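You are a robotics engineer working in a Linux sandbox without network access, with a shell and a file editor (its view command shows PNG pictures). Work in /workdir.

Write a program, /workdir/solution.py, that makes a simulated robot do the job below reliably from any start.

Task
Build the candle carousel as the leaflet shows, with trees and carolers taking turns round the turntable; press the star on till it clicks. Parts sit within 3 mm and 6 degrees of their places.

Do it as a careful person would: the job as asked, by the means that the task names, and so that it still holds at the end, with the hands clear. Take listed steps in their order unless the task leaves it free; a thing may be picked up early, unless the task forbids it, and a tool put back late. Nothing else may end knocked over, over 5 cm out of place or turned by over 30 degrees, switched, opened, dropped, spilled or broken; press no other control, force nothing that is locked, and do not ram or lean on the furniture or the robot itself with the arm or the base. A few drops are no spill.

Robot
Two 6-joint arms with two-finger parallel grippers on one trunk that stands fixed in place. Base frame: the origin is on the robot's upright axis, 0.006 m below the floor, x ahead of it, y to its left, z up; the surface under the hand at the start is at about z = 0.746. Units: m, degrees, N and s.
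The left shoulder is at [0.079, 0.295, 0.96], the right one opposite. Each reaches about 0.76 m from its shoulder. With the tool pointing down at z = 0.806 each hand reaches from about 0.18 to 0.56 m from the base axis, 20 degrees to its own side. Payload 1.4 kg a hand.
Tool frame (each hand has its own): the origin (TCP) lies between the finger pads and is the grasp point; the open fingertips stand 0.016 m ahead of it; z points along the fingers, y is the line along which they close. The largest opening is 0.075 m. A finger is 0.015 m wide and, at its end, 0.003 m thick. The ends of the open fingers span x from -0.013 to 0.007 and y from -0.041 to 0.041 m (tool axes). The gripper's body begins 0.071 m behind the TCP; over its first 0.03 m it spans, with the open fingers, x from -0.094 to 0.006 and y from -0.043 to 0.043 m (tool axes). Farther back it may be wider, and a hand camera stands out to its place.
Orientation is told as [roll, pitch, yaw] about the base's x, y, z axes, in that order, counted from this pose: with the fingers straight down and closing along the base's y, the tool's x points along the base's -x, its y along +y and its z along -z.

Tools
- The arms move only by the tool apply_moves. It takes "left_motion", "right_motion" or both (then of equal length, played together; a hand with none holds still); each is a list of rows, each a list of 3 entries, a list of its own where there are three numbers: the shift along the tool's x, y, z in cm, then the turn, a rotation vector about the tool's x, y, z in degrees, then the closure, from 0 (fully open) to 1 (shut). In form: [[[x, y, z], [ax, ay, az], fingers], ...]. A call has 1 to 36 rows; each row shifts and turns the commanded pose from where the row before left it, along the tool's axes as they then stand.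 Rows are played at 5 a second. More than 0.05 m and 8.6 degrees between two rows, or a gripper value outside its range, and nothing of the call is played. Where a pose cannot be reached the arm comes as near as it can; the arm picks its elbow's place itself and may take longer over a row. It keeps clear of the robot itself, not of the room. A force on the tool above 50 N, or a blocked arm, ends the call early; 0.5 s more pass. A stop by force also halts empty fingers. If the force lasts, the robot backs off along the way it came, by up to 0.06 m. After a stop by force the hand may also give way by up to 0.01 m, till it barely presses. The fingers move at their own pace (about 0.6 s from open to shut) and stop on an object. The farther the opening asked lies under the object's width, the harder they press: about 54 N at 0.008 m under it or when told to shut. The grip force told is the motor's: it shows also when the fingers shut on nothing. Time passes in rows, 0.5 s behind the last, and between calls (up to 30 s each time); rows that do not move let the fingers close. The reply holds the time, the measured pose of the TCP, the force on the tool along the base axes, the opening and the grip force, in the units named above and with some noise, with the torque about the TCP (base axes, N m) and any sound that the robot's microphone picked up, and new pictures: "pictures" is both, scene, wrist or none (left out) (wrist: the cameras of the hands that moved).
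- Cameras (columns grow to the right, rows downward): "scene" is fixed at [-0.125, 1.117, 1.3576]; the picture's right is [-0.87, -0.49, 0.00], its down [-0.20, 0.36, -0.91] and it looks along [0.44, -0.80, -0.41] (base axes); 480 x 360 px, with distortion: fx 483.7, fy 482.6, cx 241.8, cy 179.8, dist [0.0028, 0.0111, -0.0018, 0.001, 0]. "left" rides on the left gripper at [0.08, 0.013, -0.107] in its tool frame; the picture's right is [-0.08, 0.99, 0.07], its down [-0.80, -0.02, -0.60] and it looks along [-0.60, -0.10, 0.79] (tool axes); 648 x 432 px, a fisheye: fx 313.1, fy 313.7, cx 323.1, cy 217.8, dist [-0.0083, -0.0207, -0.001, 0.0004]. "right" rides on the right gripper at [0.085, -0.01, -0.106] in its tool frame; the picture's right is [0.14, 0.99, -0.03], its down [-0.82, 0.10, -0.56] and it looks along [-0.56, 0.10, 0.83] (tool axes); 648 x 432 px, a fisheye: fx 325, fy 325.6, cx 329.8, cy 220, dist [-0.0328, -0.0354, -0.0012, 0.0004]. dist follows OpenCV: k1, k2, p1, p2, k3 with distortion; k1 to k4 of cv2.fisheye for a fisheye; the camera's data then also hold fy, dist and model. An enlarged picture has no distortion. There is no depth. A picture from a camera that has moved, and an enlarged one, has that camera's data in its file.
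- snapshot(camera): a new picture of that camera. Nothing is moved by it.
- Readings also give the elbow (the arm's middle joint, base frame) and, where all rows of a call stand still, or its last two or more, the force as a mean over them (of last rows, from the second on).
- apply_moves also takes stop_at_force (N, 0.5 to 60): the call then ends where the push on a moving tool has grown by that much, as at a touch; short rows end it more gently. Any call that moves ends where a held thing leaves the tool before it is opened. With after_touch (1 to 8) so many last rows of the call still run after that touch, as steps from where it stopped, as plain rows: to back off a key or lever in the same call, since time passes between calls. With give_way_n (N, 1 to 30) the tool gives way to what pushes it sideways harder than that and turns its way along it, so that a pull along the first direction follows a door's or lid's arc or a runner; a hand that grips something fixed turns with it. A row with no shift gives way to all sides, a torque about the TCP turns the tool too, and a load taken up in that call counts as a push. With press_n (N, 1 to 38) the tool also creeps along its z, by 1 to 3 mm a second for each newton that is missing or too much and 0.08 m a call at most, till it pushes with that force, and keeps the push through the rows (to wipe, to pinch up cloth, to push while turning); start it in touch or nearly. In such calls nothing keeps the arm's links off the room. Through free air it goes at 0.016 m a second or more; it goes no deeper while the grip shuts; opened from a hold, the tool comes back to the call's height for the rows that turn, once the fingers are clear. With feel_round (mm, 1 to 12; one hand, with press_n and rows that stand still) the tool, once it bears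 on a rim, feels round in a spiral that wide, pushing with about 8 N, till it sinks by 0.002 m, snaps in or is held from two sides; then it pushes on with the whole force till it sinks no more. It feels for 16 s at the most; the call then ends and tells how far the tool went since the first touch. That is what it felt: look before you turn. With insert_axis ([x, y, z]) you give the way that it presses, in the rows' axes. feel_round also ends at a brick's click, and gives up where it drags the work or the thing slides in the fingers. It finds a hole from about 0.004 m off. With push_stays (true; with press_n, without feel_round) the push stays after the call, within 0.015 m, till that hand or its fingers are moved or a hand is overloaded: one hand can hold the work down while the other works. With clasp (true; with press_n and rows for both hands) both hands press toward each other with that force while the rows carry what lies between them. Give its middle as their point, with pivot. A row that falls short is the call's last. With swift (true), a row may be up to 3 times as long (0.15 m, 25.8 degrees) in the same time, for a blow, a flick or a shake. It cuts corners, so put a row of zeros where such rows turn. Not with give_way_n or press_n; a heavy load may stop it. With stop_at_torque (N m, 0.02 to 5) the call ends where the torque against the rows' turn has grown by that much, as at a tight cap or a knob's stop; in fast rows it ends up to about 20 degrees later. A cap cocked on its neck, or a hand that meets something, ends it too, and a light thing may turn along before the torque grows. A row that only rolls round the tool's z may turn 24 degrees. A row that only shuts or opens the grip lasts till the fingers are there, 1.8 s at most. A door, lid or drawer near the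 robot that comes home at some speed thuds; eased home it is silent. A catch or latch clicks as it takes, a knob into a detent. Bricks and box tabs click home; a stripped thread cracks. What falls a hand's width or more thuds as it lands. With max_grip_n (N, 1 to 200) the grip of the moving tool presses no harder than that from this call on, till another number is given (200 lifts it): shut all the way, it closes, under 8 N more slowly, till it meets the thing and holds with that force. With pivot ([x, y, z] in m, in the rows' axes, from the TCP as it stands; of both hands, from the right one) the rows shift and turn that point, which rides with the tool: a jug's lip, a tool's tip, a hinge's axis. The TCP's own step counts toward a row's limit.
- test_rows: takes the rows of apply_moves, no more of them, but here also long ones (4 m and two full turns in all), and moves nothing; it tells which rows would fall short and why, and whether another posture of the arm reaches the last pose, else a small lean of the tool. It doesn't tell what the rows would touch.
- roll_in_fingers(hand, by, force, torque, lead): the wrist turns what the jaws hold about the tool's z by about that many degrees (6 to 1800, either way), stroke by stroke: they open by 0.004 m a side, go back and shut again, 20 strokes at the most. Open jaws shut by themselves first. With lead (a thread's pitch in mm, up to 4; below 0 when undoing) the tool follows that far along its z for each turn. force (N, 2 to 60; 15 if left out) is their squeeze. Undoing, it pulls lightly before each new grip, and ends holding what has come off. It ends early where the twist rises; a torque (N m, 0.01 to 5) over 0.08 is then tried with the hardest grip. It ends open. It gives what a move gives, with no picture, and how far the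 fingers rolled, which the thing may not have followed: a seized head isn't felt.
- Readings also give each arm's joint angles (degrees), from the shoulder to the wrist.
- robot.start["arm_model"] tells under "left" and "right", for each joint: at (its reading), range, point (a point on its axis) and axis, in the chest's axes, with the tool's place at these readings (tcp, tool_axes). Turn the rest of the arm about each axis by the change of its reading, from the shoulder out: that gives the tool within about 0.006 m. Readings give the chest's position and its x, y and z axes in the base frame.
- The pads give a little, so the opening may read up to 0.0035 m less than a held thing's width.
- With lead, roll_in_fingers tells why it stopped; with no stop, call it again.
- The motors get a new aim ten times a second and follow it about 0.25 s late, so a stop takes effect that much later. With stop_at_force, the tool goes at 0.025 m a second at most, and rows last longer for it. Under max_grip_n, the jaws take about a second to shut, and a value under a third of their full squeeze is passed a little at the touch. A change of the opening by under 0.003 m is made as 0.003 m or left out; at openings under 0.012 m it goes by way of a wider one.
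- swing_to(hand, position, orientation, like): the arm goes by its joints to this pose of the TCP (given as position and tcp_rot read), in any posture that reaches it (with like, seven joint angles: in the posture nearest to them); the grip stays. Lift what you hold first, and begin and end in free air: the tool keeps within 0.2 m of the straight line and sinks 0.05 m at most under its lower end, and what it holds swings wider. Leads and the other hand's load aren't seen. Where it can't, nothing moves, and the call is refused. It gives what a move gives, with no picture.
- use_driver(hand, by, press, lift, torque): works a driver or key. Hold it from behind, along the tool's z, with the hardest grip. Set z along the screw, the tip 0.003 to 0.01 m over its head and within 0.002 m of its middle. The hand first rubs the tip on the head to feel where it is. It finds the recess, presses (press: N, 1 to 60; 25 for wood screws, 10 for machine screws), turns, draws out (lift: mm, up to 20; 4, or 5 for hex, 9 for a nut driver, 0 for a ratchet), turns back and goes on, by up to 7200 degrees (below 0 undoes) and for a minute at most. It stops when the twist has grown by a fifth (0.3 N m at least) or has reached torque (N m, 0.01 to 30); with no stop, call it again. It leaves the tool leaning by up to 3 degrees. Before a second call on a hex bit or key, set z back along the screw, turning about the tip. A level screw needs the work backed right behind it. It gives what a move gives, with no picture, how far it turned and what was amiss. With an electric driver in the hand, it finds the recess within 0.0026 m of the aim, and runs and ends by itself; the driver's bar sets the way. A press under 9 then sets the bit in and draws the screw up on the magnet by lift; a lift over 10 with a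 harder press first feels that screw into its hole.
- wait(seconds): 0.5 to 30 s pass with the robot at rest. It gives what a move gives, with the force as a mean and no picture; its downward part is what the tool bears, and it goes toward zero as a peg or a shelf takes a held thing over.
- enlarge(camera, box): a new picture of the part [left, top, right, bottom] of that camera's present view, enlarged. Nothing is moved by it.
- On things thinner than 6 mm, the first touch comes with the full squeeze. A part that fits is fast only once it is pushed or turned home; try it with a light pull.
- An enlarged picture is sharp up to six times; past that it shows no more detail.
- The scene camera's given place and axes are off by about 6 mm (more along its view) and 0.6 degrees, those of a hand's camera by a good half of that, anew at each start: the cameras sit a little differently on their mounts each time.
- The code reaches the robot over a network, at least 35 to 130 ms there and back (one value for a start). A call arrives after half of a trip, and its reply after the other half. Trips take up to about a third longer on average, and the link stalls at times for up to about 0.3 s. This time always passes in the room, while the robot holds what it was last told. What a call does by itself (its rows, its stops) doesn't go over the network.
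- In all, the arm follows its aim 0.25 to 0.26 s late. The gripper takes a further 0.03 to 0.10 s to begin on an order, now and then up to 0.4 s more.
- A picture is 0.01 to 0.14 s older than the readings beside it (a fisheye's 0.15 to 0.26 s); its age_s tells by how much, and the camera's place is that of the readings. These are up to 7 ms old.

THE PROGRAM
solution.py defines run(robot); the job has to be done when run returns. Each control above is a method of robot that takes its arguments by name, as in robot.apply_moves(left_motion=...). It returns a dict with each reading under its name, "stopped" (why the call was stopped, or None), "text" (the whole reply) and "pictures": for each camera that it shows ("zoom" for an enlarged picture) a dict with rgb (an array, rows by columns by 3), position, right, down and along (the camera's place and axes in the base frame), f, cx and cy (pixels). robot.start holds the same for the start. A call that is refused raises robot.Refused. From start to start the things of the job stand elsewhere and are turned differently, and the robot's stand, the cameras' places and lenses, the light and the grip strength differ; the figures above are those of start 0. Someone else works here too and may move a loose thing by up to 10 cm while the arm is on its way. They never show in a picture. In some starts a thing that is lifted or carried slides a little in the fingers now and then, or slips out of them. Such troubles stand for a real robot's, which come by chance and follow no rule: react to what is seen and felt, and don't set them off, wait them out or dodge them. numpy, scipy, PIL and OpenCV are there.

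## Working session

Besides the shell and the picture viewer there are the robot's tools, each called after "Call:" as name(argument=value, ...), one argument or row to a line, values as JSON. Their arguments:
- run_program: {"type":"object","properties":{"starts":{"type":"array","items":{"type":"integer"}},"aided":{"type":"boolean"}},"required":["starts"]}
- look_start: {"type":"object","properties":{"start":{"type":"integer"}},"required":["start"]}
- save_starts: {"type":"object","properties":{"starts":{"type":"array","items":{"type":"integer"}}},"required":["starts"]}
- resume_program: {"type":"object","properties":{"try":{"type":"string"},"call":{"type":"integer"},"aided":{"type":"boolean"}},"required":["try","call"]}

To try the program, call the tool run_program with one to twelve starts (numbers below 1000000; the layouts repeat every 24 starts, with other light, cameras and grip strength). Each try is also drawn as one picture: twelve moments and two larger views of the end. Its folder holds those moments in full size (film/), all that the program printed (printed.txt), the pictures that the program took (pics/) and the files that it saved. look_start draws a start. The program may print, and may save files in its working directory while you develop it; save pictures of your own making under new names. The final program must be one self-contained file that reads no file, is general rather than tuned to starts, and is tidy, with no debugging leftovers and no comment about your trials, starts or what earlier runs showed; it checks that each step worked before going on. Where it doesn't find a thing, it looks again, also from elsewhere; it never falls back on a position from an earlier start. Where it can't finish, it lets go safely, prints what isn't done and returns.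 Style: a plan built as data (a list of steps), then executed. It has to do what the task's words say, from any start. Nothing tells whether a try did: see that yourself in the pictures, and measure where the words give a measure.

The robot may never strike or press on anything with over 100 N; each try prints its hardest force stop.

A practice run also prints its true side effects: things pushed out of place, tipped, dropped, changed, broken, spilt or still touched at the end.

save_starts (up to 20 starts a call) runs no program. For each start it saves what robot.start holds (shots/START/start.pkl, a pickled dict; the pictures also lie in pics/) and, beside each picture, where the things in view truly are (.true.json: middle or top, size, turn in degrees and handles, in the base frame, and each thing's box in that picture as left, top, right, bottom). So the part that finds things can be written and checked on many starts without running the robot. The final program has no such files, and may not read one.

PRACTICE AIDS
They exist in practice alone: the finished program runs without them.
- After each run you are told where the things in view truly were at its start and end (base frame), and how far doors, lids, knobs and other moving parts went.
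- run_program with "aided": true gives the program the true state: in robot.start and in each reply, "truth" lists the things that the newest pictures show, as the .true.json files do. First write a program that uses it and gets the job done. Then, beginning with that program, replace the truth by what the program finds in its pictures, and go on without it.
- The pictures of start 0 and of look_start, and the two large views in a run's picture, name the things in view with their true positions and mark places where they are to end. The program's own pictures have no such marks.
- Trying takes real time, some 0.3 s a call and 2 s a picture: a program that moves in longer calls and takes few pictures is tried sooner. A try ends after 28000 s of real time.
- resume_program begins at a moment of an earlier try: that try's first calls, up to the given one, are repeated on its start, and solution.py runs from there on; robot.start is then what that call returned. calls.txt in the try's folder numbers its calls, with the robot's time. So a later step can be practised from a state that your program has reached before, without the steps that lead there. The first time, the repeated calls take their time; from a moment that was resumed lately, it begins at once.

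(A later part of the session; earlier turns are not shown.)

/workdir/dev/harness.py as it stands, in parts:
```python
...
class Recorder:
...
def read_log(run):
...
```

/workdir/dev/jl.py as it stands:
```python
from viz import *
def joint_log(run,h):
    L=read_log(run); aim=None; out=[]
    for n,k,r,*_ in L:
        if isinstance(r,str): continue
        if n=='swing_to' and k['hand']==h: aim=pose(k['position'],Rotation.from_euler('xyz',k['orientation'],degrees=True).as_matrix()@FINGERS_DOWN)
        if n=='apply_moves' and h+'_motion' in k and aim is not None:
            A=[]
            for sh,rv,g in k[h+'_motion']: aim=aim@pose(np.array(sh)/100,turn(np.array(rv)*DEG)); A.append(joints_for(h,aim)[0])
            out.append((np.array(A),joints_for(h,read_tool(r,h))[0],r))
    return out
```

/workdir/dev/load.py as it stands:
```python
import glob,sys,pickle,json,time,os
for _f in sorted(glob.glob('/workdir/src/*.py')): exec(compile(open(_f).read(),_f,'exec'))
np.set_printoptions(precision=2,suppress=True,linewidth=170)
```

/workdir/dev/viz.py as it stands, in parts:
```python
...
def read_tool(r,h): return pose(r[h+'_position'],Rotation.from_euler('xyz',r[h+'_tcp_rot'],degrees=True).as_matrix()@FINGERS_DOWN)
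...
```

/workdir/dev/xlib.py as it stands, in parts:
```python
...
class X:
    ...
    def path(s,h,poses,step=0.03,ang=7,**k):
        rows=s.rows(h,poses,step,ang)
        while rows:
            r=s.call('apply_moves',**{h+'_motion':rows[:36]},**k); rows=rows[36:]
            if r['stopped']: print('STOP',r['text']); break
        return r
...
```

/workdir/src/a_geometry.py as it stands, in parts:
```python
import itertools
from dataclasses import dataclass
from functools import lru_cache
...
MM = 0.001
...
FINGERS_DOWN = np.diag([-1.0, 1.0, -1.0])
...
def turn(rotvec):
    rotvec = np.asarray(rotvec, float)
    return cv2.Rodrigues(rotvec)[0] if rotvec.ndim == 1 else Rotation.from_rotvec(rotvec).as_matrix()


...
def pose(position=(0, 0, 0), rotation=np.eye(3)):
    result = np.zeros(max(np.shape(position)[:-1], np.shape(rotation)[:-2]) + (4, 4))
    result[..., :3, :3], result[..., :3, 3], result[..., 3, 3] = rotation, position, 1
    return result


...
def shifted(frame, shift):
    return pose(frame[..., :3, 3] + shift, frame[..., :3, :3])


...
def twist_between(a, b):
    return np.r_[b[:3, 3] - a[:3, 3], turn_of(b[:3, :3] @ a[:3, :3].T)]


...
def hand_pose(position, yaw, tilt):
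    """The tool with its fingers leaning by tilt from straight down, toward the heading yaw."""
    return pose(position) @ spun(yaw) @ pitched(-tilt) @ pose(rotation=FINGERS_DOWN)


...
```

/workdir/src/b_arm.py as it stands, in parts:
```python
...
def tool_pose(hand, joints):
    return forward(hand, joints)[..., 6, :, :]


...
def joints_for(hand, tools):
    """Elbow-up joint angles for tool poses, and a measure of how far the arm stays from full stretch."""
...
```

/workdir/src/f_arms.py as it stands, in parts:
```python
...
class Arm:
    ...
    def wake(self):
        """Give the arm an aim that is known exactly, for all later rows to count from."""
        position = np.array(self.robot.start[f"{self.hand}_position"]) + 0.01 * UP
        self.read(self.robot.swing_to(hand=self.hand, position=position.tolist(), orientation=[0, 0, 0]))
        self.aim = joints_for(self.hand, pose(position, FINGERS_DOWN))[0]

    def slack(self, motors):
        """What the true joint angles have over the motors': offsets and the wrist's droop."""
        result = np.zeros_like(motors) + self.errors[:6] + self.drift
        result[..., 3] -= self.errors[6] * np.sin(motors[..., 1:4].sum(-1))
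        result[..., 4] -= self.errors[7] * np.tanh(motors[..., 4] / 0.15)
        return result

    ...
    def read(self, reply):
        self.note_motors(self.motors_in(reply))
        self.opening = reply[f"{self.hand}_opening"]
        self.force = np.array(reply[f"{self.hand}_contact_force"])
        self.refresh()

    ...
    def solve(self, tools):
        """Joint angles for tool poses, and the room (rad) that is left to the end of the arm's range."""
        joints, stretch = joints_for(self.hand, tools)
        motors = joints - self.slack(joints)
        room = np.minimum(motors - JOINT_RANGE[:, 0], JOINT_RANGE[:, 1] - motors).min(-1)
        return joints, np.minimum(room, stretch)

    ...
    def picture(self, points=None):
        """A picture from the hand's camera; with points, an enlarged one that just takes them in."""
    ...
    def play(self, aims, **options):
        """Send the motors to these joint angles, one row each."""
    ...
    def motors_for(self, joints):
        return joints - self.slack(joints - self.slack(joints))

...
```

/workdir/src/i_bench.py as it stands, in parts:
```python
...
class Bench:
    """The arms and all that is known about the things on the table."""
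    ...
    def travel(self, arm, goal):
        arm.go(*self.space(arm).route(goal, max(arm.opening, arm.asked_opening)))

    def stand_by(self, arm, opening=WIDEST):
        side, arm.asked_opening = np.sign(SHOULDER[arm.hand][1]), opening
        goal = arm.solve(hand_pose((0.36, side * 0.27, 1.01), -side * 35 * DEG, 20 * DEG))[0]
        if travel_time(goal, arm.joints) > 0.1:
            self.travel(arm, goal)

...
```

```bash
cd /workdir && python - <<'E'
s=open('src/f_arms.py').read()
a=s.index('        position = np.array(self.robot.start[f"{self.hand}_position"]) + 0.01'); b=s.index('    def slack(')
s=s[:a]+'''        for shift in np.array([(0, 0, -8), (0, 0, 10), (15, 0, -20), (-15, 0, -30)]) * MM:
            position = self.robot.start[f"{self.hand}_position"] + shift
            with suppress(self.robot.Refused):
                self.read(self.robot.swing_to(hand=self.hand, position=position.tolist(), orientation=[0, 0, 0]))
                self.aim = joints_for(self.hand, pose(position, FINGERS_DOWN))[0]
                break

'''+s[b:]
open('src/f_arms.py','w').write(s)
s=open('src/a_geometry.py').read().replace('from dataclasses','from contextlib import suppress\nfrom dataclasses'); open('src/a_geometry.py','w').write(s)
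E
cat > solution.py <<'E'
import sys; sys.path.insert(0,'/workdir/dev')
from load import *
from harness import Recorder
def run(robot):
    robot=Recorder(robot); B=Bench(robot)
    for a in B.arms: a.wake()
    B.stand_by(B.arms[1]); a=B.arms[0]; rng=np.random.default_rng(0)
    T=hand_pose([.42,.1,.97],-0.6,.35); B.travel(a,a.solve(T)[0])
    for k in range(24):
        G=shifted(T,rng.normal(0,.003,3)); a.play(a.motors_for(a.solve(G)[0])[None])
        for i in range(4): robot.wait(seconds=.5)
        if k%8==0: robot.wait(seconds=3); a.picture(); a.picture()
E
```

```text
(no output)
```

Call:
run_program(
  starts=[7,10],
  aided=true,
)

```text
start 7: the program ran to its end; ended at 142 s after 133 calls; force stops 0; side effects: none; picture: runs/012_start7/film.png
truly, at the start (base frame, m): carousel base middle [0.5, 0.029, 0.76], turned -82.0 degrees; carousel turntable middle [0.36, -0.366, 0.765], turned -40.0 degrees; green fir tree middle [0.362, 0.348, 0.777], turned 138.0 degrees; red caroler middle [0.324, 0.206, 0.774], turned 40.0 degrees; green fir tree middle [0.249, 0.253, 0.771], turned 62.0 degrees; red caroler middle [0.384, 0.277, 0.774], turned 10.0 degrees; carousel pillar middle [0.496, 0.354, 0.811], turned 154.0 degrees; carousel candle middle [0.44, 0.352, 0.783], turned -4.0 degrees; carousel pillar middle [0.498, 0.299, 0.811], turned -47.0 degrees; carousel candle middle [0.42, 0.302, 0.783], turned 146.0 degrees; carousel pillar middle [0.477, 0.235, 0.811], turned -41.0 degrees; carousel candle middle [0.444, 0.243, 0.783], turned -49.0 degrees; carousel pillar middle [0.502, 0.19, 0.811], turned -88.0 degrees; carousel candle middle [0.446, 0.188, 0.783], turned -88.0 degrees; carousel cross middle [0.364, -0.144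, 0.762], turned 97.0 degrees; carousel spindle middle [0.325, 0.3, 0.824], turned 20.0 degrees
truly, at the end (base frame, m): carousel base middle [0.5, 0.029, 0.76], turned -82.0 degrees; carousel turntable middle [0.36, -0.366, 0.765], turned -40.0 degrees; green fir tree middle [0.362, 0.348, 0.777], turned 138.0 degrees; red caroler middle [0.324, 0.206, 0.774], turned 40.0 degrees; green fir tree middle [0.249, 0.253, 0.771], turned 62.0 degrees; red caroler middle [0.384, 0.277, 0.774], turned 10.0 degrees; carousel pillar middle [0.496, 0.354, 0.811], turned 154.0 degrees; carousel candle middle [0.44, 0.352, 0.783], turned -4.0 degrees; carousel pillar middle [0.498, 0.299, 0.811], turned -47.0 degrees; carousel candle middle [0.42, 0.302, 0.783], turned 146.0 degrees; carousel pillar middle [0.477, 0.235, 0.811], turned -41.0 degrees; carousel candle middle [0.444, 0.243, 0.783], turned -49.0 degrees; carousel pillar middle [0.502, 0.19, 0.811], turned -88.0 degrees; carousel candle middle [0.446, 0.188, 0.783], turned -88.0 degrees; carousel cross middle [0.364, -0.144, 0.762], turned 97.0 degrees; carousel spindle middle [0.325, 0.3, 0.824], turned 20.0 degrees

start 10: the program ran to its end; ended at 140 s after 133 calls; force stops 0; side effects: none; picture: runs/012_start10/film.png
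truly, at the start (base frame, m): carousel base middle [0.587, 0.092, 0.756], turned -75.0 degrees; carousel turntable middle [0.446, -0.251, 0.765], turned 7.0 degrees; green fir tree middle [0.402, 0.373, 0.773], turned -153.0 degrees; red caroler middle [0.376, 0.278, 0.771], turned 27.0 degrees; green fir tree middle [0.318, 0.223, 0.767], turned 17.0 degrees; red caroler middle [0.474, 0.442, 0.765], turned -20.0 degrees; carousel pillar middle [0.531, 0.403, 0.808], turned 1.0 degrees; carousel candle middle [0.475, 0.392, 0.78], turned 49.0 degrees; carousel pillar middle [0.542, 0.348, 0.808], turned -85.0 degrees; carousel candle middle [0.485, 0.338, 0.78], turned 124.0 degrees; carousel pillar middle [0.529, 0.3, 0.808], turned -126.0 degrees; carousel candle middle [0.496, 0.283, 0.78], turned -154.0 degrees; carousel pillar middle [0.563, 0.239, 0.808], turned -79.0 degrees; carousel candle middle [0.506, 0.229, 0.78], turned -79.0 degrees; carousel cross middle [0.511, -0.127, 0.758], turned -88.0 degrees; carousel spindle middle [0.35, 0.345, 0.821], turned 22.0 degrees
truly, at the end (base frame, m): carousel base middle [0.587, 0.092, 0.756], turned -75.0 degrees; carousel turntable middle [0.446, -0.251, 0.765], turned 7.0 degrees; green fir tree middle [0.402, 0.373, 0.773], turned -153.0 degrees; red caroler middle [0.376, 0.278, 0.771], turned 27.0 degrees; green fir tree middle [0.318, 0.223, 0.767], turned 17.0 degrees; red caroler middle [0.474, 0.442, 0.765], turned -20.0 degrees; carousel pillar middle [0.531, 0.403, 0.808], turned 1.0 degrees; carousel candle middle [0.475, 0.392, 0.78], turned 49.0 degrees; carousel pillar middle [0.542, 0.348, 0.808], turned -85.0 degrees; carousel candle middle [0.485, 0.338, 0.78], turned 124.0 degrees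; carousel pillar middle [0.529, 0.3, 0.808], turned -126.0 degrees; carousel candle middle [0.496, 0.283, 0.78], turned -154.0 degrees; carousel pillar middle [0.563, 0.239, 0.808], turned -79.0 degrees; carousel candle middle [0.506, 0.229, 0.78], turned -79.0 degrees; carousel cross middle [0.511, -0.127, 0.758], turned -88.0 degrees; carousel spindle middle [0.35, 0.345, 0.821], turned 22.0 degrees
```

```bash
cd /workdir/dev && python - <<'E'
from jl import *
for run in ('012_start7','012_start10'):
    L=read_log(run); h='left'; rows=[]
    for n,k,r,*_ in L:
        if isinstance(r,str): print('refused'); continue
        if n=='swing_to' and k['hand']==h: aim=pose(k['position'],FINGERS_DOWN)
        if n=='apply_moves' and h+'_motion' in k:
            for sh,rv,g in k[h+'_motion']: aim=aim@pose(np.array(sh)/100,turn(np.array(rv)*DEG))
            rows.append([aim,[]])
        if rows and 'left_position' in r: rows[-1][1].append(r)
        if n=='snapshot': print(r['pictures'][h]['position'],r['pictures'][h]['along'])
    rows=rows[-24:]
    for aim,rs in rows[7:10]:
        for r in rs: print(r['time'],twist_between(aim,read_tool(r,h))/U,(joints_for(h,read_tool(r,h))[0]-joints_for(h,aim)[0])/DEG,r['left_joint angles'])
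        print()
    E=np.array([[twist_between(aim,read_tool(r,h))/U for r in rs[:5]] for aim,rs in rows])
    print('diff rms',np.sqrt((np.diff(E,axis=1)**2).mean(0))); print('rms',np.sqrt((E**2).mean(0)))
E
```

```text
[0.33 0.17 1.05] [ 0.68 -0.55 -0.48]
[0.33 0.17 1.05] [ 0.68 -0.55 -0.48]
[0.33 0.17 1.04] [ 0.67 -0.55 -0.49]
[0.33 0.17 1.04] [ 0.67 -0.55 -0.49]
[0.33 0.17 1.04] [ 0.68 -0.55 -0.48]
[0.33 0.17 1.04] [ 0.68 -0.55 -0.48]
46.7 [-0.67  0.84 -0.96  0.06 -0.25 -0.04] [-0.01 -0.43  0.85 -0.61  0.15 -0.09] [28.8, 22.7, 0.0, 79.4, 57.5, 88.2, -5.3]
47.8 [-0.67  0.84 -0.96  0.06 -0.25 -0.04] [-0.01 -0.43  0.85 -0.61  0.15 -0.09] [28.8, 22.7, 0.0, 79.4, 57.5, 88.2, -5.3]
48.9 [-0.67  0.84 -0.96  0.06 -0.25 -0.04] [-0.01 -0.43  0.85 -0.61  0.15 -0.09] [28.8, 22.7, 0.0, 79.4, 57.5, 88.2, -5.3]
50.0 [-0.67  0.84 -0.96  0.06 -0.25 -0.04] [-0.01 -0.43  0.85 -0.61  0.15 -0.09] [28.8, 22.7, 0.0, 79.4, 57.5, 88.2, -5.3]
51.0 [-0.67  0.84 -0.96  0.06 -0.25 -0.04] [-0.01 -0.43  0.85 -0.61  0.15 -0.09] [28.8, 22.7, 0.0, 79.4, 57.5, 88.2, -5.3]

51.9 [-0.48  0.06 -1.97  0.29  0.08  0.06] [-0.12  0.1   0.28 -0.16  0.26  0.09] [28.7, 22.6, 0.0, 80.4, 57.0, 88.2, -5.4]
52.9 [-0.58 -0.04 -1.97  0.29  0.08  0.06] [-0.14  0.09  0.29 -0.17  0.27  0.11] [28.7, 22.6, 0.0, 80.4, 57.0, 88.2, -5.4]
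54.0 [-0.58 -0.04 -1.97  0.29  0.08  0.06] [-0.14  0.09  0.29 -0.17  0.27  0.11] [28.7, 22.6, 0.0, 80.4, 57.0, 88.2, -5.4]
55.1 [-0.58 -0.04 -1.97  0.29  0.08  0.06] [-0.14  0.09  0.29 -0.17  0.27  0.11] [28.7, 22.6, 0.0, 80.4, 57.0, 88.2, -5.4]
56.2 [-0.58 -0.04 -1.97  0.29  0.08  0.06] [-0.14  0.09  0.29 -0.17  0.27  0.11] [28.7, 22.6, 0.0, 80.4, 57.0, 88.2, -5.4]
59.9 [-0.58 -0.04 -1.97  0.29  0.08  0.06] [-0.14  0.09  0.29 -0.17  0.27  0.11] [28.7, 22.6, 0.0, 80.4, 57.0, 88.2, -5.4]

60.9 [ 1.99  1.02 -2.36  0.16  0.05  0.02] [ 0.22  0.41 -0.05 -0.23  0.03 -0.22] [29.0, 21.9, 0.0, 80.9, 57.1, 88.2, -5.1]
61.9 [ 1.99  1.02 -2.46  0.16  0.05  0.02] [ 0.22  0.41 -0.02 -0.25  0.03 -0.22] [29.0, 21.9, 0.0, 80.8, 57.1, 88.2, -5.1]
63.0 [ 1.99  1.02 -2.46  0.16  0.05  0.02] [ 0.22  0.41 -0.02 -0.25  0.03 -0.22] [29.0, 21.9, 0.0, 80.8, 57.1, 88.2, -5.1]
64.1 [ 1.99  1.02 -2.46  0.16  0.05  0.02] [ 0.22  0.41 -0.02 -0.25  0.03 -0.22] [29.0, 21.9, 0.0, 80.8, 57.1, 88.2, -5.1]
65.2 [ 1.99  1.02 -2.46  0.16  0.05  0.02] [ 0.22  0.41 -0.02 -0.25  0.03 -0.22] [29.0, 21.9, 0.0, 80.8, 57.1, 88.2, -5.1]

diff rms [[0.16 0.21 0.25 0.04 0.03 0.06]
 [0.   0.   0.   0.   0.   0.  ]
 [0.02 0.   0.   0.   0.   0.  ]
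 [0.   0.   0.   0.   0.   0.  ]]
rms [[1.49 1.55 2.06 0.21 0.25 0.12]
 [1.46 1.47 2.08 0.2  0.25 0.12]
 [1.46 1.47 2.08 0.2  0.25 0.12]
 [1.47 1.47 2.08 0.2  0.25 0.12]
 [1.47 1.47 2.08 0.2  0.25 0.12]]
[0.33 0.17 1.04] [ 0.65 -0.47 -0.59]
[0.33 0.17 1.04] [ 0.65 -0.47 -0.59]
[0.34 0.17 1.04] [ 0.65 -0.46 -0.6 ]
[0.34 0.17 1.04] [ 0.65 -0.46 -0.6 ]
[0.34 0.17 1.04] [ 0.65 -0.46 -0.6 ]
[0.34 0.17 1.04] [ 0.65 -0.46 -0.6 ]
47.0 [-0.67 -0.36  0.14  0.06 -0.25 -0.14] [-0.16 -0.28  0.4  -0.3   0.17 -0.04] [29.0, 22.8, 0.0, 79.0, 57.8, 88.2, -5.3]
48.1 [ 0.03 -0.46  0.74 -0.07 -0.28 -0.08] [-0.08 -0.21  0.18 -0.24  0.07 -0.02] [28.9, 22.9, 0.0, 78.8, 57.8, 88.2, -5.3]
49.1 [ 0.03 -0.46  0.74 -0.07 -0.28 -0.08] [-0.08 -0.21  0.18 -0.24  0.07 -0.02] [28.9, 22.9, 0.0, 78.8, 57.8, 88.2, -5.3]
50.2 [ 0.03 -0.46  0.74 -0.07 -0.28 -0.08] [-0.08 -0.21  0.18 -0.24  0.07 -0.02] [28.9, 22.9, 0.0, 78.8, 57.8, 88.2, -5.3]
51.3 [ 0.03 -0.46  0.74 -0.07 -0.28 -0.08] [-0.08 -0.21  0.18 -0.24  0.07 -0.02] [28.9, 22.9, 0.0, 78.8, 57.8, 88.2, -5.3]

52.0 [ 0.22 -0.64 -0.97  0.21  0.14  0.02] [-0.12  0.33 -0.28  0.17  0.16  0.09] [28.7, 22.8, 0.0, 79.8, 57.3, 88.1, -5.3]
53.1 [ 0.22 -0.64 -1.07  0.21  0.14  0.02] [-0.12  0.33 -0.26  0.15  0.16  0.09] [28.7, 22.9, 0.0, 79.8, 57.3, 88.1, -5.3]
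54.2 [ 0.22 -0.64 -1.07  0.21  0.14  0.02] [-0.12  0.33 -0.26  0.15  0.16  0.09] [28.7, 22.9, 0.0, 79.8, 57.3, 88.1, -5.3]
55.2 [ 0.22 -0.64 -1.07  0.21  0.14  0.02] [-0.12  0.33 -0.26  0.15  0.16  0.09] [28.7, 22.9, 0.0, 79.8, 57.3, 88.1, -5.3]
56.3 [ 0.22 -0.64 -1.07  0.21  0.14  0.02] [-0.12  0.33 -0.26  0.15  0.16  0.09] [28.7, 22.9, 0.0, 79.8, 57.3, 88.1, -5.3]
59.9 [ 0.22 -0.64 -1.07  0.21  0.14  0.02] [-0.12  0.33 -0.26  0.15  0.16  0.09] [28.7, 22.9, 0.0, 79.8, 57.3, 88.1, -5.3]

60.8 [ 1.59  0.52 -1.66  0.13  0.19 -0.01] [ 0.17  0.49 -0.34  0.09 -0.04 -0.18] [29.1, 22.0, 0.0, 80.6, 57.4, 88.2, -5.0]
61.9 [ 1.59  0.42 -2.06  0.13  0.19 -0.01] [ 0.15  0.5  -0.27  0.   -0.03 -0.17] [29.1, 22.0, 0.0, 80.6, 57.4, 88.2, -5.0]
62.9 [ 1.59  0.42 -2.06  0.13  0.19 -0.01] [ 0.15  0.5  -0.27  0.   -0.03 -0.17] [29.1, 22.0, 0.0, 80.6, 57.4, 88.2, -5.0]
64.0 [ 1.59  0.42 -2.06  0.13  0.19 -0.01] [ 0.15  0.5  -0.27  0.   -0.03 -0.17] [29.1, 22.0, 0.0, 80.6, 57.4, 88.2, -5.0]
65.1 [ 1.59  0.42 -2.06  0.13  0.19 -0.01] [ 0.15  0.5  -0.27  0.   -0.03 -0.17] [29.1, 22.0, 0.0, 80.6, 57.4, 88.2, -5.0]

diff rms [[0.2  0.23 0.22 0.05 0.05 0.05]
 [0.   0.   0.   0.   0.   0.  ]
 [0.   0.   0.   0.   0.   0.  ]
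 [0.   0.   0.   0.   0.   0.  ]]
rms [[1.01 0.77 1.55 0.17 0.25 0.09]
 [1.03 0.74 1.67 0.16 0.28 0.09]
 [1.03 0.74 1.67 0.16 0.28 0.09]
 [1.03 0.74 1.67 0.16 0.28 0.09]
 [1.03 0.74 1.67 0.16 0.28 0.09]]
```

```bash
cd /workdir && cat > solution.py <<'E'
import sys; sys.path.insert(0,'/workdir/dev')
from load import *
from harness import Recorder
def run(robot):
    robot=Recorder(robot); B=Bench(robot)
    for a in B.arms: a.wake()
    B.stand_by(B.arms[1]); a=B.arms[0]; rng=np.random.default_rng(0)
    T=hand_pose([.42,.1,.95],-0.6,.35); B.travel(a,a.solve(T)[0])
    def go(*S): a.play(a.motors_for(a.solve(shifted(T,np.array(S)*MM))[0]))
    for k in range(6): go([0,0,0])
    for k in range(8): go([0,0,5],[0,0,10]); go([0,0,7],[0,0,4],[0,0,2],[0,0,1],[0,0,0])
    for k in range(12): go([0,0,-.5*(k+1)])
    for k in range(8): go([0,0,-6-.05*(k+1)])
    for k in range(12): go([0,0,-8-2*k])
    for k in range(12): go([.5*k,0,-30])
E
```

```text
(no output)
```

Call:
run_program(
  starts=[7],
  aided=true,
)

```text
start 7: the program ran to its end; ended at 67 s after 70 calls; force stops 0; side effects: none; picture: runs/013_start7/film.png
truly, at the start (base frame, m): carousel base middle [0.5, 0.029, 0.76], turned -82.0 degrees; carousel turntable middle [0.36, -0.366, 0.765], turned -40.0 degrees; green fir tree middle [0.362, 0.348, 0.777], turned 138.0 degrees; red caroler middle [0.324, 0.206, 0.774], turned 40.0 degrees; green fir tree middle [0.249, 0.253, 0.771], turned 62.0 degrees; red caroler middle [0.384, 0.277, 0.774], turned 10.0 degrees; carousel pillar middle [0.496, 0.354, 0.811], turned 154.0 degrees; carousel candle middle [0.44, 0.352, 0.783], turned -4.0 degrees; carousel pillar middle [0.498, 0.299, 0.811], turned -47.0 degrees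; carousel candle middle [0.42, 0.302, 0.783], turned 146.0 degrees; carousel pillar middle [0.477, 0.235, 0.811], turned -41.0 degrees; carousel candle middle [0.444, 0.243, 0.783], turned -49.0 degrees; carousel pillar middle [0.502, 0.19, 0.811], turned -88.0 degrees; carousel candle middle [0.446, 0.188, 0.783], turned -88.0 degrees; carousel cross middle [0.364, -0.144, 0.762], turned 97.0 degrees; carousel spindle middle [0.325, 0.3, 0.824], turned 20.0 degrees
truly, at the end (base frame, m): carousel base middle [0.5, 0.029, 0.76], turned -82.0 degrees; carousel turntable middle [0.36, -0.366, 0.765], turned -40.0 degrees; green fir tree middle [0.362, 0.348, 0.777], turned 138.0 degrees; red caroler middle [0.324, 0.206, 0.774], turned 40.0 degrees; green fir tree middle [0.249, 0.253, 0.771], turned 62.0 degrees; red caroler middle [0.384, 0.277, 0.774], turned 10.0 degrees; carousel pillar middle [0.496, 0.354, 0.811], turned 154.0 degrees; carousel candle middle [0.44, 0.352, 0.783], turned -4.0 degrees; carousel pillar middle [0.498, 0.299, 0.811], turned -47.0 degrees; carousel candle middle [0.42, 0.302, 0.783], turned 146.0 degrees; carousel pillar middle [0.477, 0.235, 0.811], turned -41.0 degrees; carousel candle middle [0.444, 0.243, 0.783], turned -49.0 degrees; carousel pillar middle [0.502, 0.19, 0.811], turned -88.0 degrees; carousel candle middle [0.446, 0.188, 0.783], turned -88.0 degrees; carousel cross middle [0.364, -0.144, 0.762], turned 97.0 degrees; carousel spindle middle [0.325, 0.3, 0.824], turned 20.0 degrees
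```

```bash
cd /workdir/dev && python - <<'E'
from jl import *
J=joint_log('013_start7','left'); T0=tool_pose('left',J[0][0][-1])
for A,m,r in J: print(len(A),twist_between(T0,tool_pose('left',A[-1]))[:3]/MM,twist_between(T0,read_tool(r,'left'))/U,(m-A[-1])/DEG)
E
```

```text
7 [0. 0. 0.] [2.73 2.65 0.7  0.16 0.05 0.42] [ 0.46  0.37 -0.69  0.45  0.09 -0.07]
1 [-0.  0.  0.] [2.73 2.65 0.7  0.16 0.05 0.42] [ 0.46  0.37 -0.69  0.45  0.09 -0.07]
1 [-0.  0.  0.] [2.73 2.65 0.7  0.16 0.05 0.42] [ 0.46  0.37 -0.69  0.45  0.09 -0.07]
1 [-0.  0.  0.] [2.73 2.65 0.7  0.16 0.05 0.42] [ 0.46  0.37 -0.69  0.45  0.09 -0.07]
1 [-0.  0.  0.] [2.73 2.65 0.7  0.16 0.05 0.42] [ 0.46  0.37 -0.69  0.45  0.09 -0.07]
1 [-0.  0.  0.] [2.73 2.65 0.7  0.16 0.05 0.42] [ 0.46  0.37 -0.69  0.45  0.09 -0.07]
1 [-0.  0.  0.] [2.73 2.65 0.7  0.16 0.05 0.42] [ 0.46  0.37 -0.69  0.45  0.09 -0.07]
2 [-0.  0. 10.] [1.43 1.45 7.5  0.19 0.27 0.19] [ 0.26  0.46 -0.13  0.    0.01 -0.08]
5 [-0.  0.  0.] [0.73 1.75 0.9  0.19 0.27 0.19] [ 0.25  0.26 -0.62  0.69  0.01 -0.07]
2 [-0.  0. 10.] [-0.87  2.25  5.    0.42  0.6   0.09] [ 0.19  0.31  0.59 -0.17  0.04 -0.12]
5 [-0.  0.  0.] [1.03 1.25 1.   0.13 0.19 0.19] [ 0.21  0.28 -0.65  0.61  0.02 -0.03]
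2 [-0.  0. 10.] [0.83 1.15 7.5  0.19 0.27 0.09] [ 0.18  0.37 -0.01 -0.03  0.   -0.1 ]
5 [-0.  0.  0.] [1.33 0.65 1.9  0.16 0.05 0.12] [ 0.12  0.29 -0.86  0.69  0.1  -0.04]
2 [-0.  0. 10.] [ 0.23  0.25  8.9   0.25  0.35 -0.01] [ 0.03  0.44 -0.44  0.43  0.03 -0.05]
5 [-0.  0.  0.] [ 0.53 -0.25  1.8   0.08  0.11 -0.01] [-0.    0.24 -0.76  0.66  0.01 -0.01]
2 [-0.  0. 10.] [ 0.63  0.15  8.2   0.13  0.19 -0.01] [ 0.05  0.34 -0.11 -0.    0.   -0.07]
5 [-0.  0.  0.] [ 0.33  0.35  0.8   0.13  0.19 -0.01] [ 0.06  0.24 -0.55  0.55  0.   -0.07]
2 [-0.  0. 10.] [ 0.23  0.25  7.4   0.19  0.27 -0.01] [ 0.03  0.35  0.04 -0.07  0.02 -0.05]
5 [-0.  0.  0.] [0.73 0.65 2.   0.08 0.11 0.09] [ 0.12  0.18 -0.72  0.68  0.   -0.04]
2 [-0.  0. 10.] [0.63 0.85 8.9  0.19 0.27 0.09] [ 0.13  0.36 -0.31  0.28  0.02 -0.05]
5 [-0.  0.  0.] [0.83 0.95 0.8  0.13 0.19 0.09] [ 0.16  0.27 -0.6   0.56 -0.   -0.08]
2 [-0.  0. 10.] [-0.17  1.15  7.4   0.3   0.44 -0.01] [ 0.11  0.36 -0.    0.17  0.01 -0.13]
5 [-0.  0.  0.] [ 0.83  0.55  2.    0.13  0.19 -0.01] [ 0.12  0.31 -0.92  0.85 -0.02 -0.13]
1 [-0.   0.  -0.5] [0.73 0.15 2.1  0.16 0.05 0.02] [ 0.02  0.22 -0.91  0.82  0.1  -0.04]
1 [-0.  0. -1.] [0.73 0.15 2.1  0.21 0.14 0.02] [ 0.02  0.31 -1.17  1.09  0.12 -0.03]
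1 [-0.   0.  -1.5] [0.93 0.15 0.9  0.16 0.05 0.02] [ 0.03  0.26 -0.92  0.79  0.1  -0.05]
1 [-0.  0. -2.] [ 0.63 -0.35 -0.    0.16  0.05  0.02] [-0.05  0.25 -0.83  0.7   0.13  0.03]
1 [-0.   0.  -2.5] [ 1.03  0.85 -1.2   0.08  0.11  0.09] [ 0.17  0.22 -0.62  0.54 -0.01 -0.08]
1 [-0.  0. -3.] [ 0.33 -0.45 -1.3   0.16  0.05  0.02] [-0.08  0.21 -0.7   0.61  0.14  0.06]
1 [-0.   0.  -3.5] [ 0.73 -0.05 -1.7   0.1  -0.03  0.02] [-0.    0.15 -0.62  0.49  0.1  -0.01]
1 [-0.  0. -4.] [-0.27  0.75 -4.    0.19  0.27 -0.01] [ 0.06  0.18 -0.3   0.46  0.01 -0.08]
1 [-0.   0.  -4.5] [-0.27  0.75 -4.1   0.19  0.27 -0.01] [ 0.06  0.17 -0.38  0.55  0.01 -0.08]
1 [-0.  0. -5.] [ 0.03  0.95 -4.2   0.19  0.27  0.09] [ 0.1   0.2  -0.52  0.65  0.03 -0.03]
1 [-0.   0.  -5.5] [ 0.13  1.05 -4.1   0.19  0.27  0.09] [ 0.12  0.2  -0.65  0.78  0.02 -0.04]
1 [-0.  0. -6.] [ 0.23  1.25 -4.2   0.19  0.27  0.09] [ 0.15  0.19 -0.73  0.87  0.01 -0.07]
1 [-0.    0.   -6.05] [ 0.23  1.25 -4.2   0.19  0.27  0.09] [ 0.15  0.19 -0.74  0.88  0.01 -0.07]
1 [-0.   0.  -6.1] [ 0.23  1.25 -4.2   0.19  0.27  0.09] [ 0.15  0.19 -0.75  0.89  0.01 -0.07]
1 [-0.    0.   -6.15] [ 0.23  1.25 -4.2   0.19  0.27  0.09] [ 0.15  0.19 -0.76  0.91  0.01 -0.07]
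1 [-0.   0.  -6.2] [ 0.23  1.25 -4.2   0.19  0.27  0.09] [ 0.15  0.19 -0.77  0.92  0.01 -0.07]
1 [-0.    0.   -6.25] [ 0.23  1.25 -4.2   0.19  0.27  0.09] [ 0.15  0.19 -0.78  0.93  0.01 -0.07]
1 [-0.   0.  -6.3] [ 0.23  1.25 -4.2   0.19  0.27  0.09] [ 0.15  0.19 -0.79  0.94  0.01 -0.07]
1 [-0.    0.   -6.35] [ 0.23  1.25 -4.2   0.19  0.27  0.09] [ 0.15  0.18 -0.8   0.95  0.01 -0.07]
1 [-0.   0.  -6.4] [ 0.23  1.25 -4.2   0.19  0.27  0.09] [ 0.15  0.18 -0.81  0.96  0.01 -0.07]
1 [-0.  0. -8.] [ 0.63  0.35 -4.7   0.1  -0.03  0.02] [ 0.04  0.05 -0.82  0.8   0.09 -0.05]
1 [ -0.   0. -10.] [ 0.23 -0.15 -7.4   0.1  -0.03 -0.08] [-0.04  0.03 -0.64  0.63  0.08 -0.07]
1 [ -0.   0. -12.] [ 1.13  0.05 -7.8   0.04 -0.11  0.02] [ 0.04  0.06 -1.03  0.89  0.08 -0.05]
1 [ -0.   0. -14.] [  0.73  -0.05 -10.5    0.04  -0.11   0.02] [ 0.   -0.   -0.78  0.71  0.09 -0.01]
1 [ -0.   0. -16.] [  1.03   0.05 -12.5    0.04  -0.11   0.02] [ 0.04  0.04 -0.84  0.73  0.08 -0.04]
1 [ -0.   0. -18.] [  1.03   0.75 -14.7   -0.01  -0.19   0.12] [ 0.13 -0.13 -0.54  0.5   0.08 -0.03]
1 [ -0.   0. -20.] [  1.13  -0.65 -15.8   -0.07  -0.28  -0.08] [-0.03 -0.08 -0.81  0.61  0.05 -0.07]
1 [ -0.   0. -22.] [  0.83   0.35 -18.     0.04  -0.11   0.02] [ 0.06 -0.06 -0.81  0.8   0.07 -0.07]
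1 [ -0.   0. -24.] [  0.53   0.35 -20.    -0.01  -0.19   0.02] [ 0.04 -0.22 -0.58  0.62  0.07 -0.05]
1 [ -0.   0. -26.] [  0.33  -0.75 -22.6   -0.01  -0.19  -0.08] [-0.1  -0.13 -0.57  0.52  0.09 -0.  ]
1 [ -0.   0. -28.] [  1.03   0.85 -24.8   -0.07  -0.28   0.12] [ 0.14 -0.25 -0.33  0.31  0.06 -0.04]
1 [ -0.   0. -30.] [  0.13  -0.05 -26.6   -0.01  -0.19  -0.08] [-0.03 -0.25 -0.4   0.48  0.06 -0.07]
1 [ -0.   0. -30.] [  0.13  -0.05 -26.5   -0.01  -0.19  -0.08] [-0.03 -0.25 -0.42  0.5   0.06 -0.07]
1 [  0.5   0.  -30. ] [  0.13  -0.05 -26.5   -0.01  -0.19  -0.08] [-0.06 -0.35 -0.28  0.46  0.07 -0.04]
1 [  1.   0. -30.] [  0.13   0.15 -28.7    0.16   0.05   0.02] [-0.09 -0.12 -0.15  0.39  0.14  0.07]
1 [  1.5   0.  -30. ] [  0.43   0.05 -28.7    0.1   -0.03   0.02] [-0.11 -0.24  0.04  0.22  0.14  0.09]
1 [  2.   0. -30.] [  2.33  -0.25 -27.8    0.04  -0.11   0.02] [-0.05 -0.06 -0.41  0.39  0.11  0.04]
1 [  2.5   0.  -30. ] [  2.33  -0.25 -27.7    0.04  -0.11   0.02] [-0.08 -0.16 -0.29  0.37  0.12  0.07]
1 [  3.   0. -30.] [  2.83   0.15 -27.7    0.04  -0.11   0.02] [-0.03 -0.2  -0.23  0.35  0.11  0.02]
1 [  3.5   0.  -30. ] [  3.23   0.25 -28.8    0.1   -0.03   0.12] [-0.04 -0.1  -0.13  0.25  0.15  0.12]
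1 [  4.   0. -30.] [  3.23   0.25 -28.7    0.1   -0.03   0.02] [-0.07 -0.2  -0.01  0.24  0.13  0.05]
1 [  4.5   0.  -30. ] [  3.23   0.25 -28.7    0.1   -0.03   0.02] [-0.1  -0.3   0.13  0.19  0.14  0.08]
1 [  5.   0. -30.] [  3.83   0.05 -28.5    0.1   -0.03   0.02] [-0.12 -0.27  0.03  0.25  0.14  0.1 ]
1 [  5.5   0.  -30. ] [  4.53  -0.15 -28.7    0.1   -0.03   0.02] [-0.13 -0.2  -0.02  0.24  0.15  0.11]
```

```bash
cd /workdir && python -c "
import cv2,numpy as np
a=cv2.imread('runs/004_start1/pics/002_zoom.png');b=cv2.imread('runs/004_start1/pics/005_zoom.png')
f=lambda i:cv2.resize(i,(640,640),interpolation=cv2.INTER_CUBIC)
cv2.imwrite('/tmp/m.png',np.vstack([np.hstack([f(a[190:350,220:380]),f(a[125:275,330:480])]),np.hstack([f(b[135:305,85:255]),f(b[72:222,238:388])])]))"
```

```text
(no output)
```

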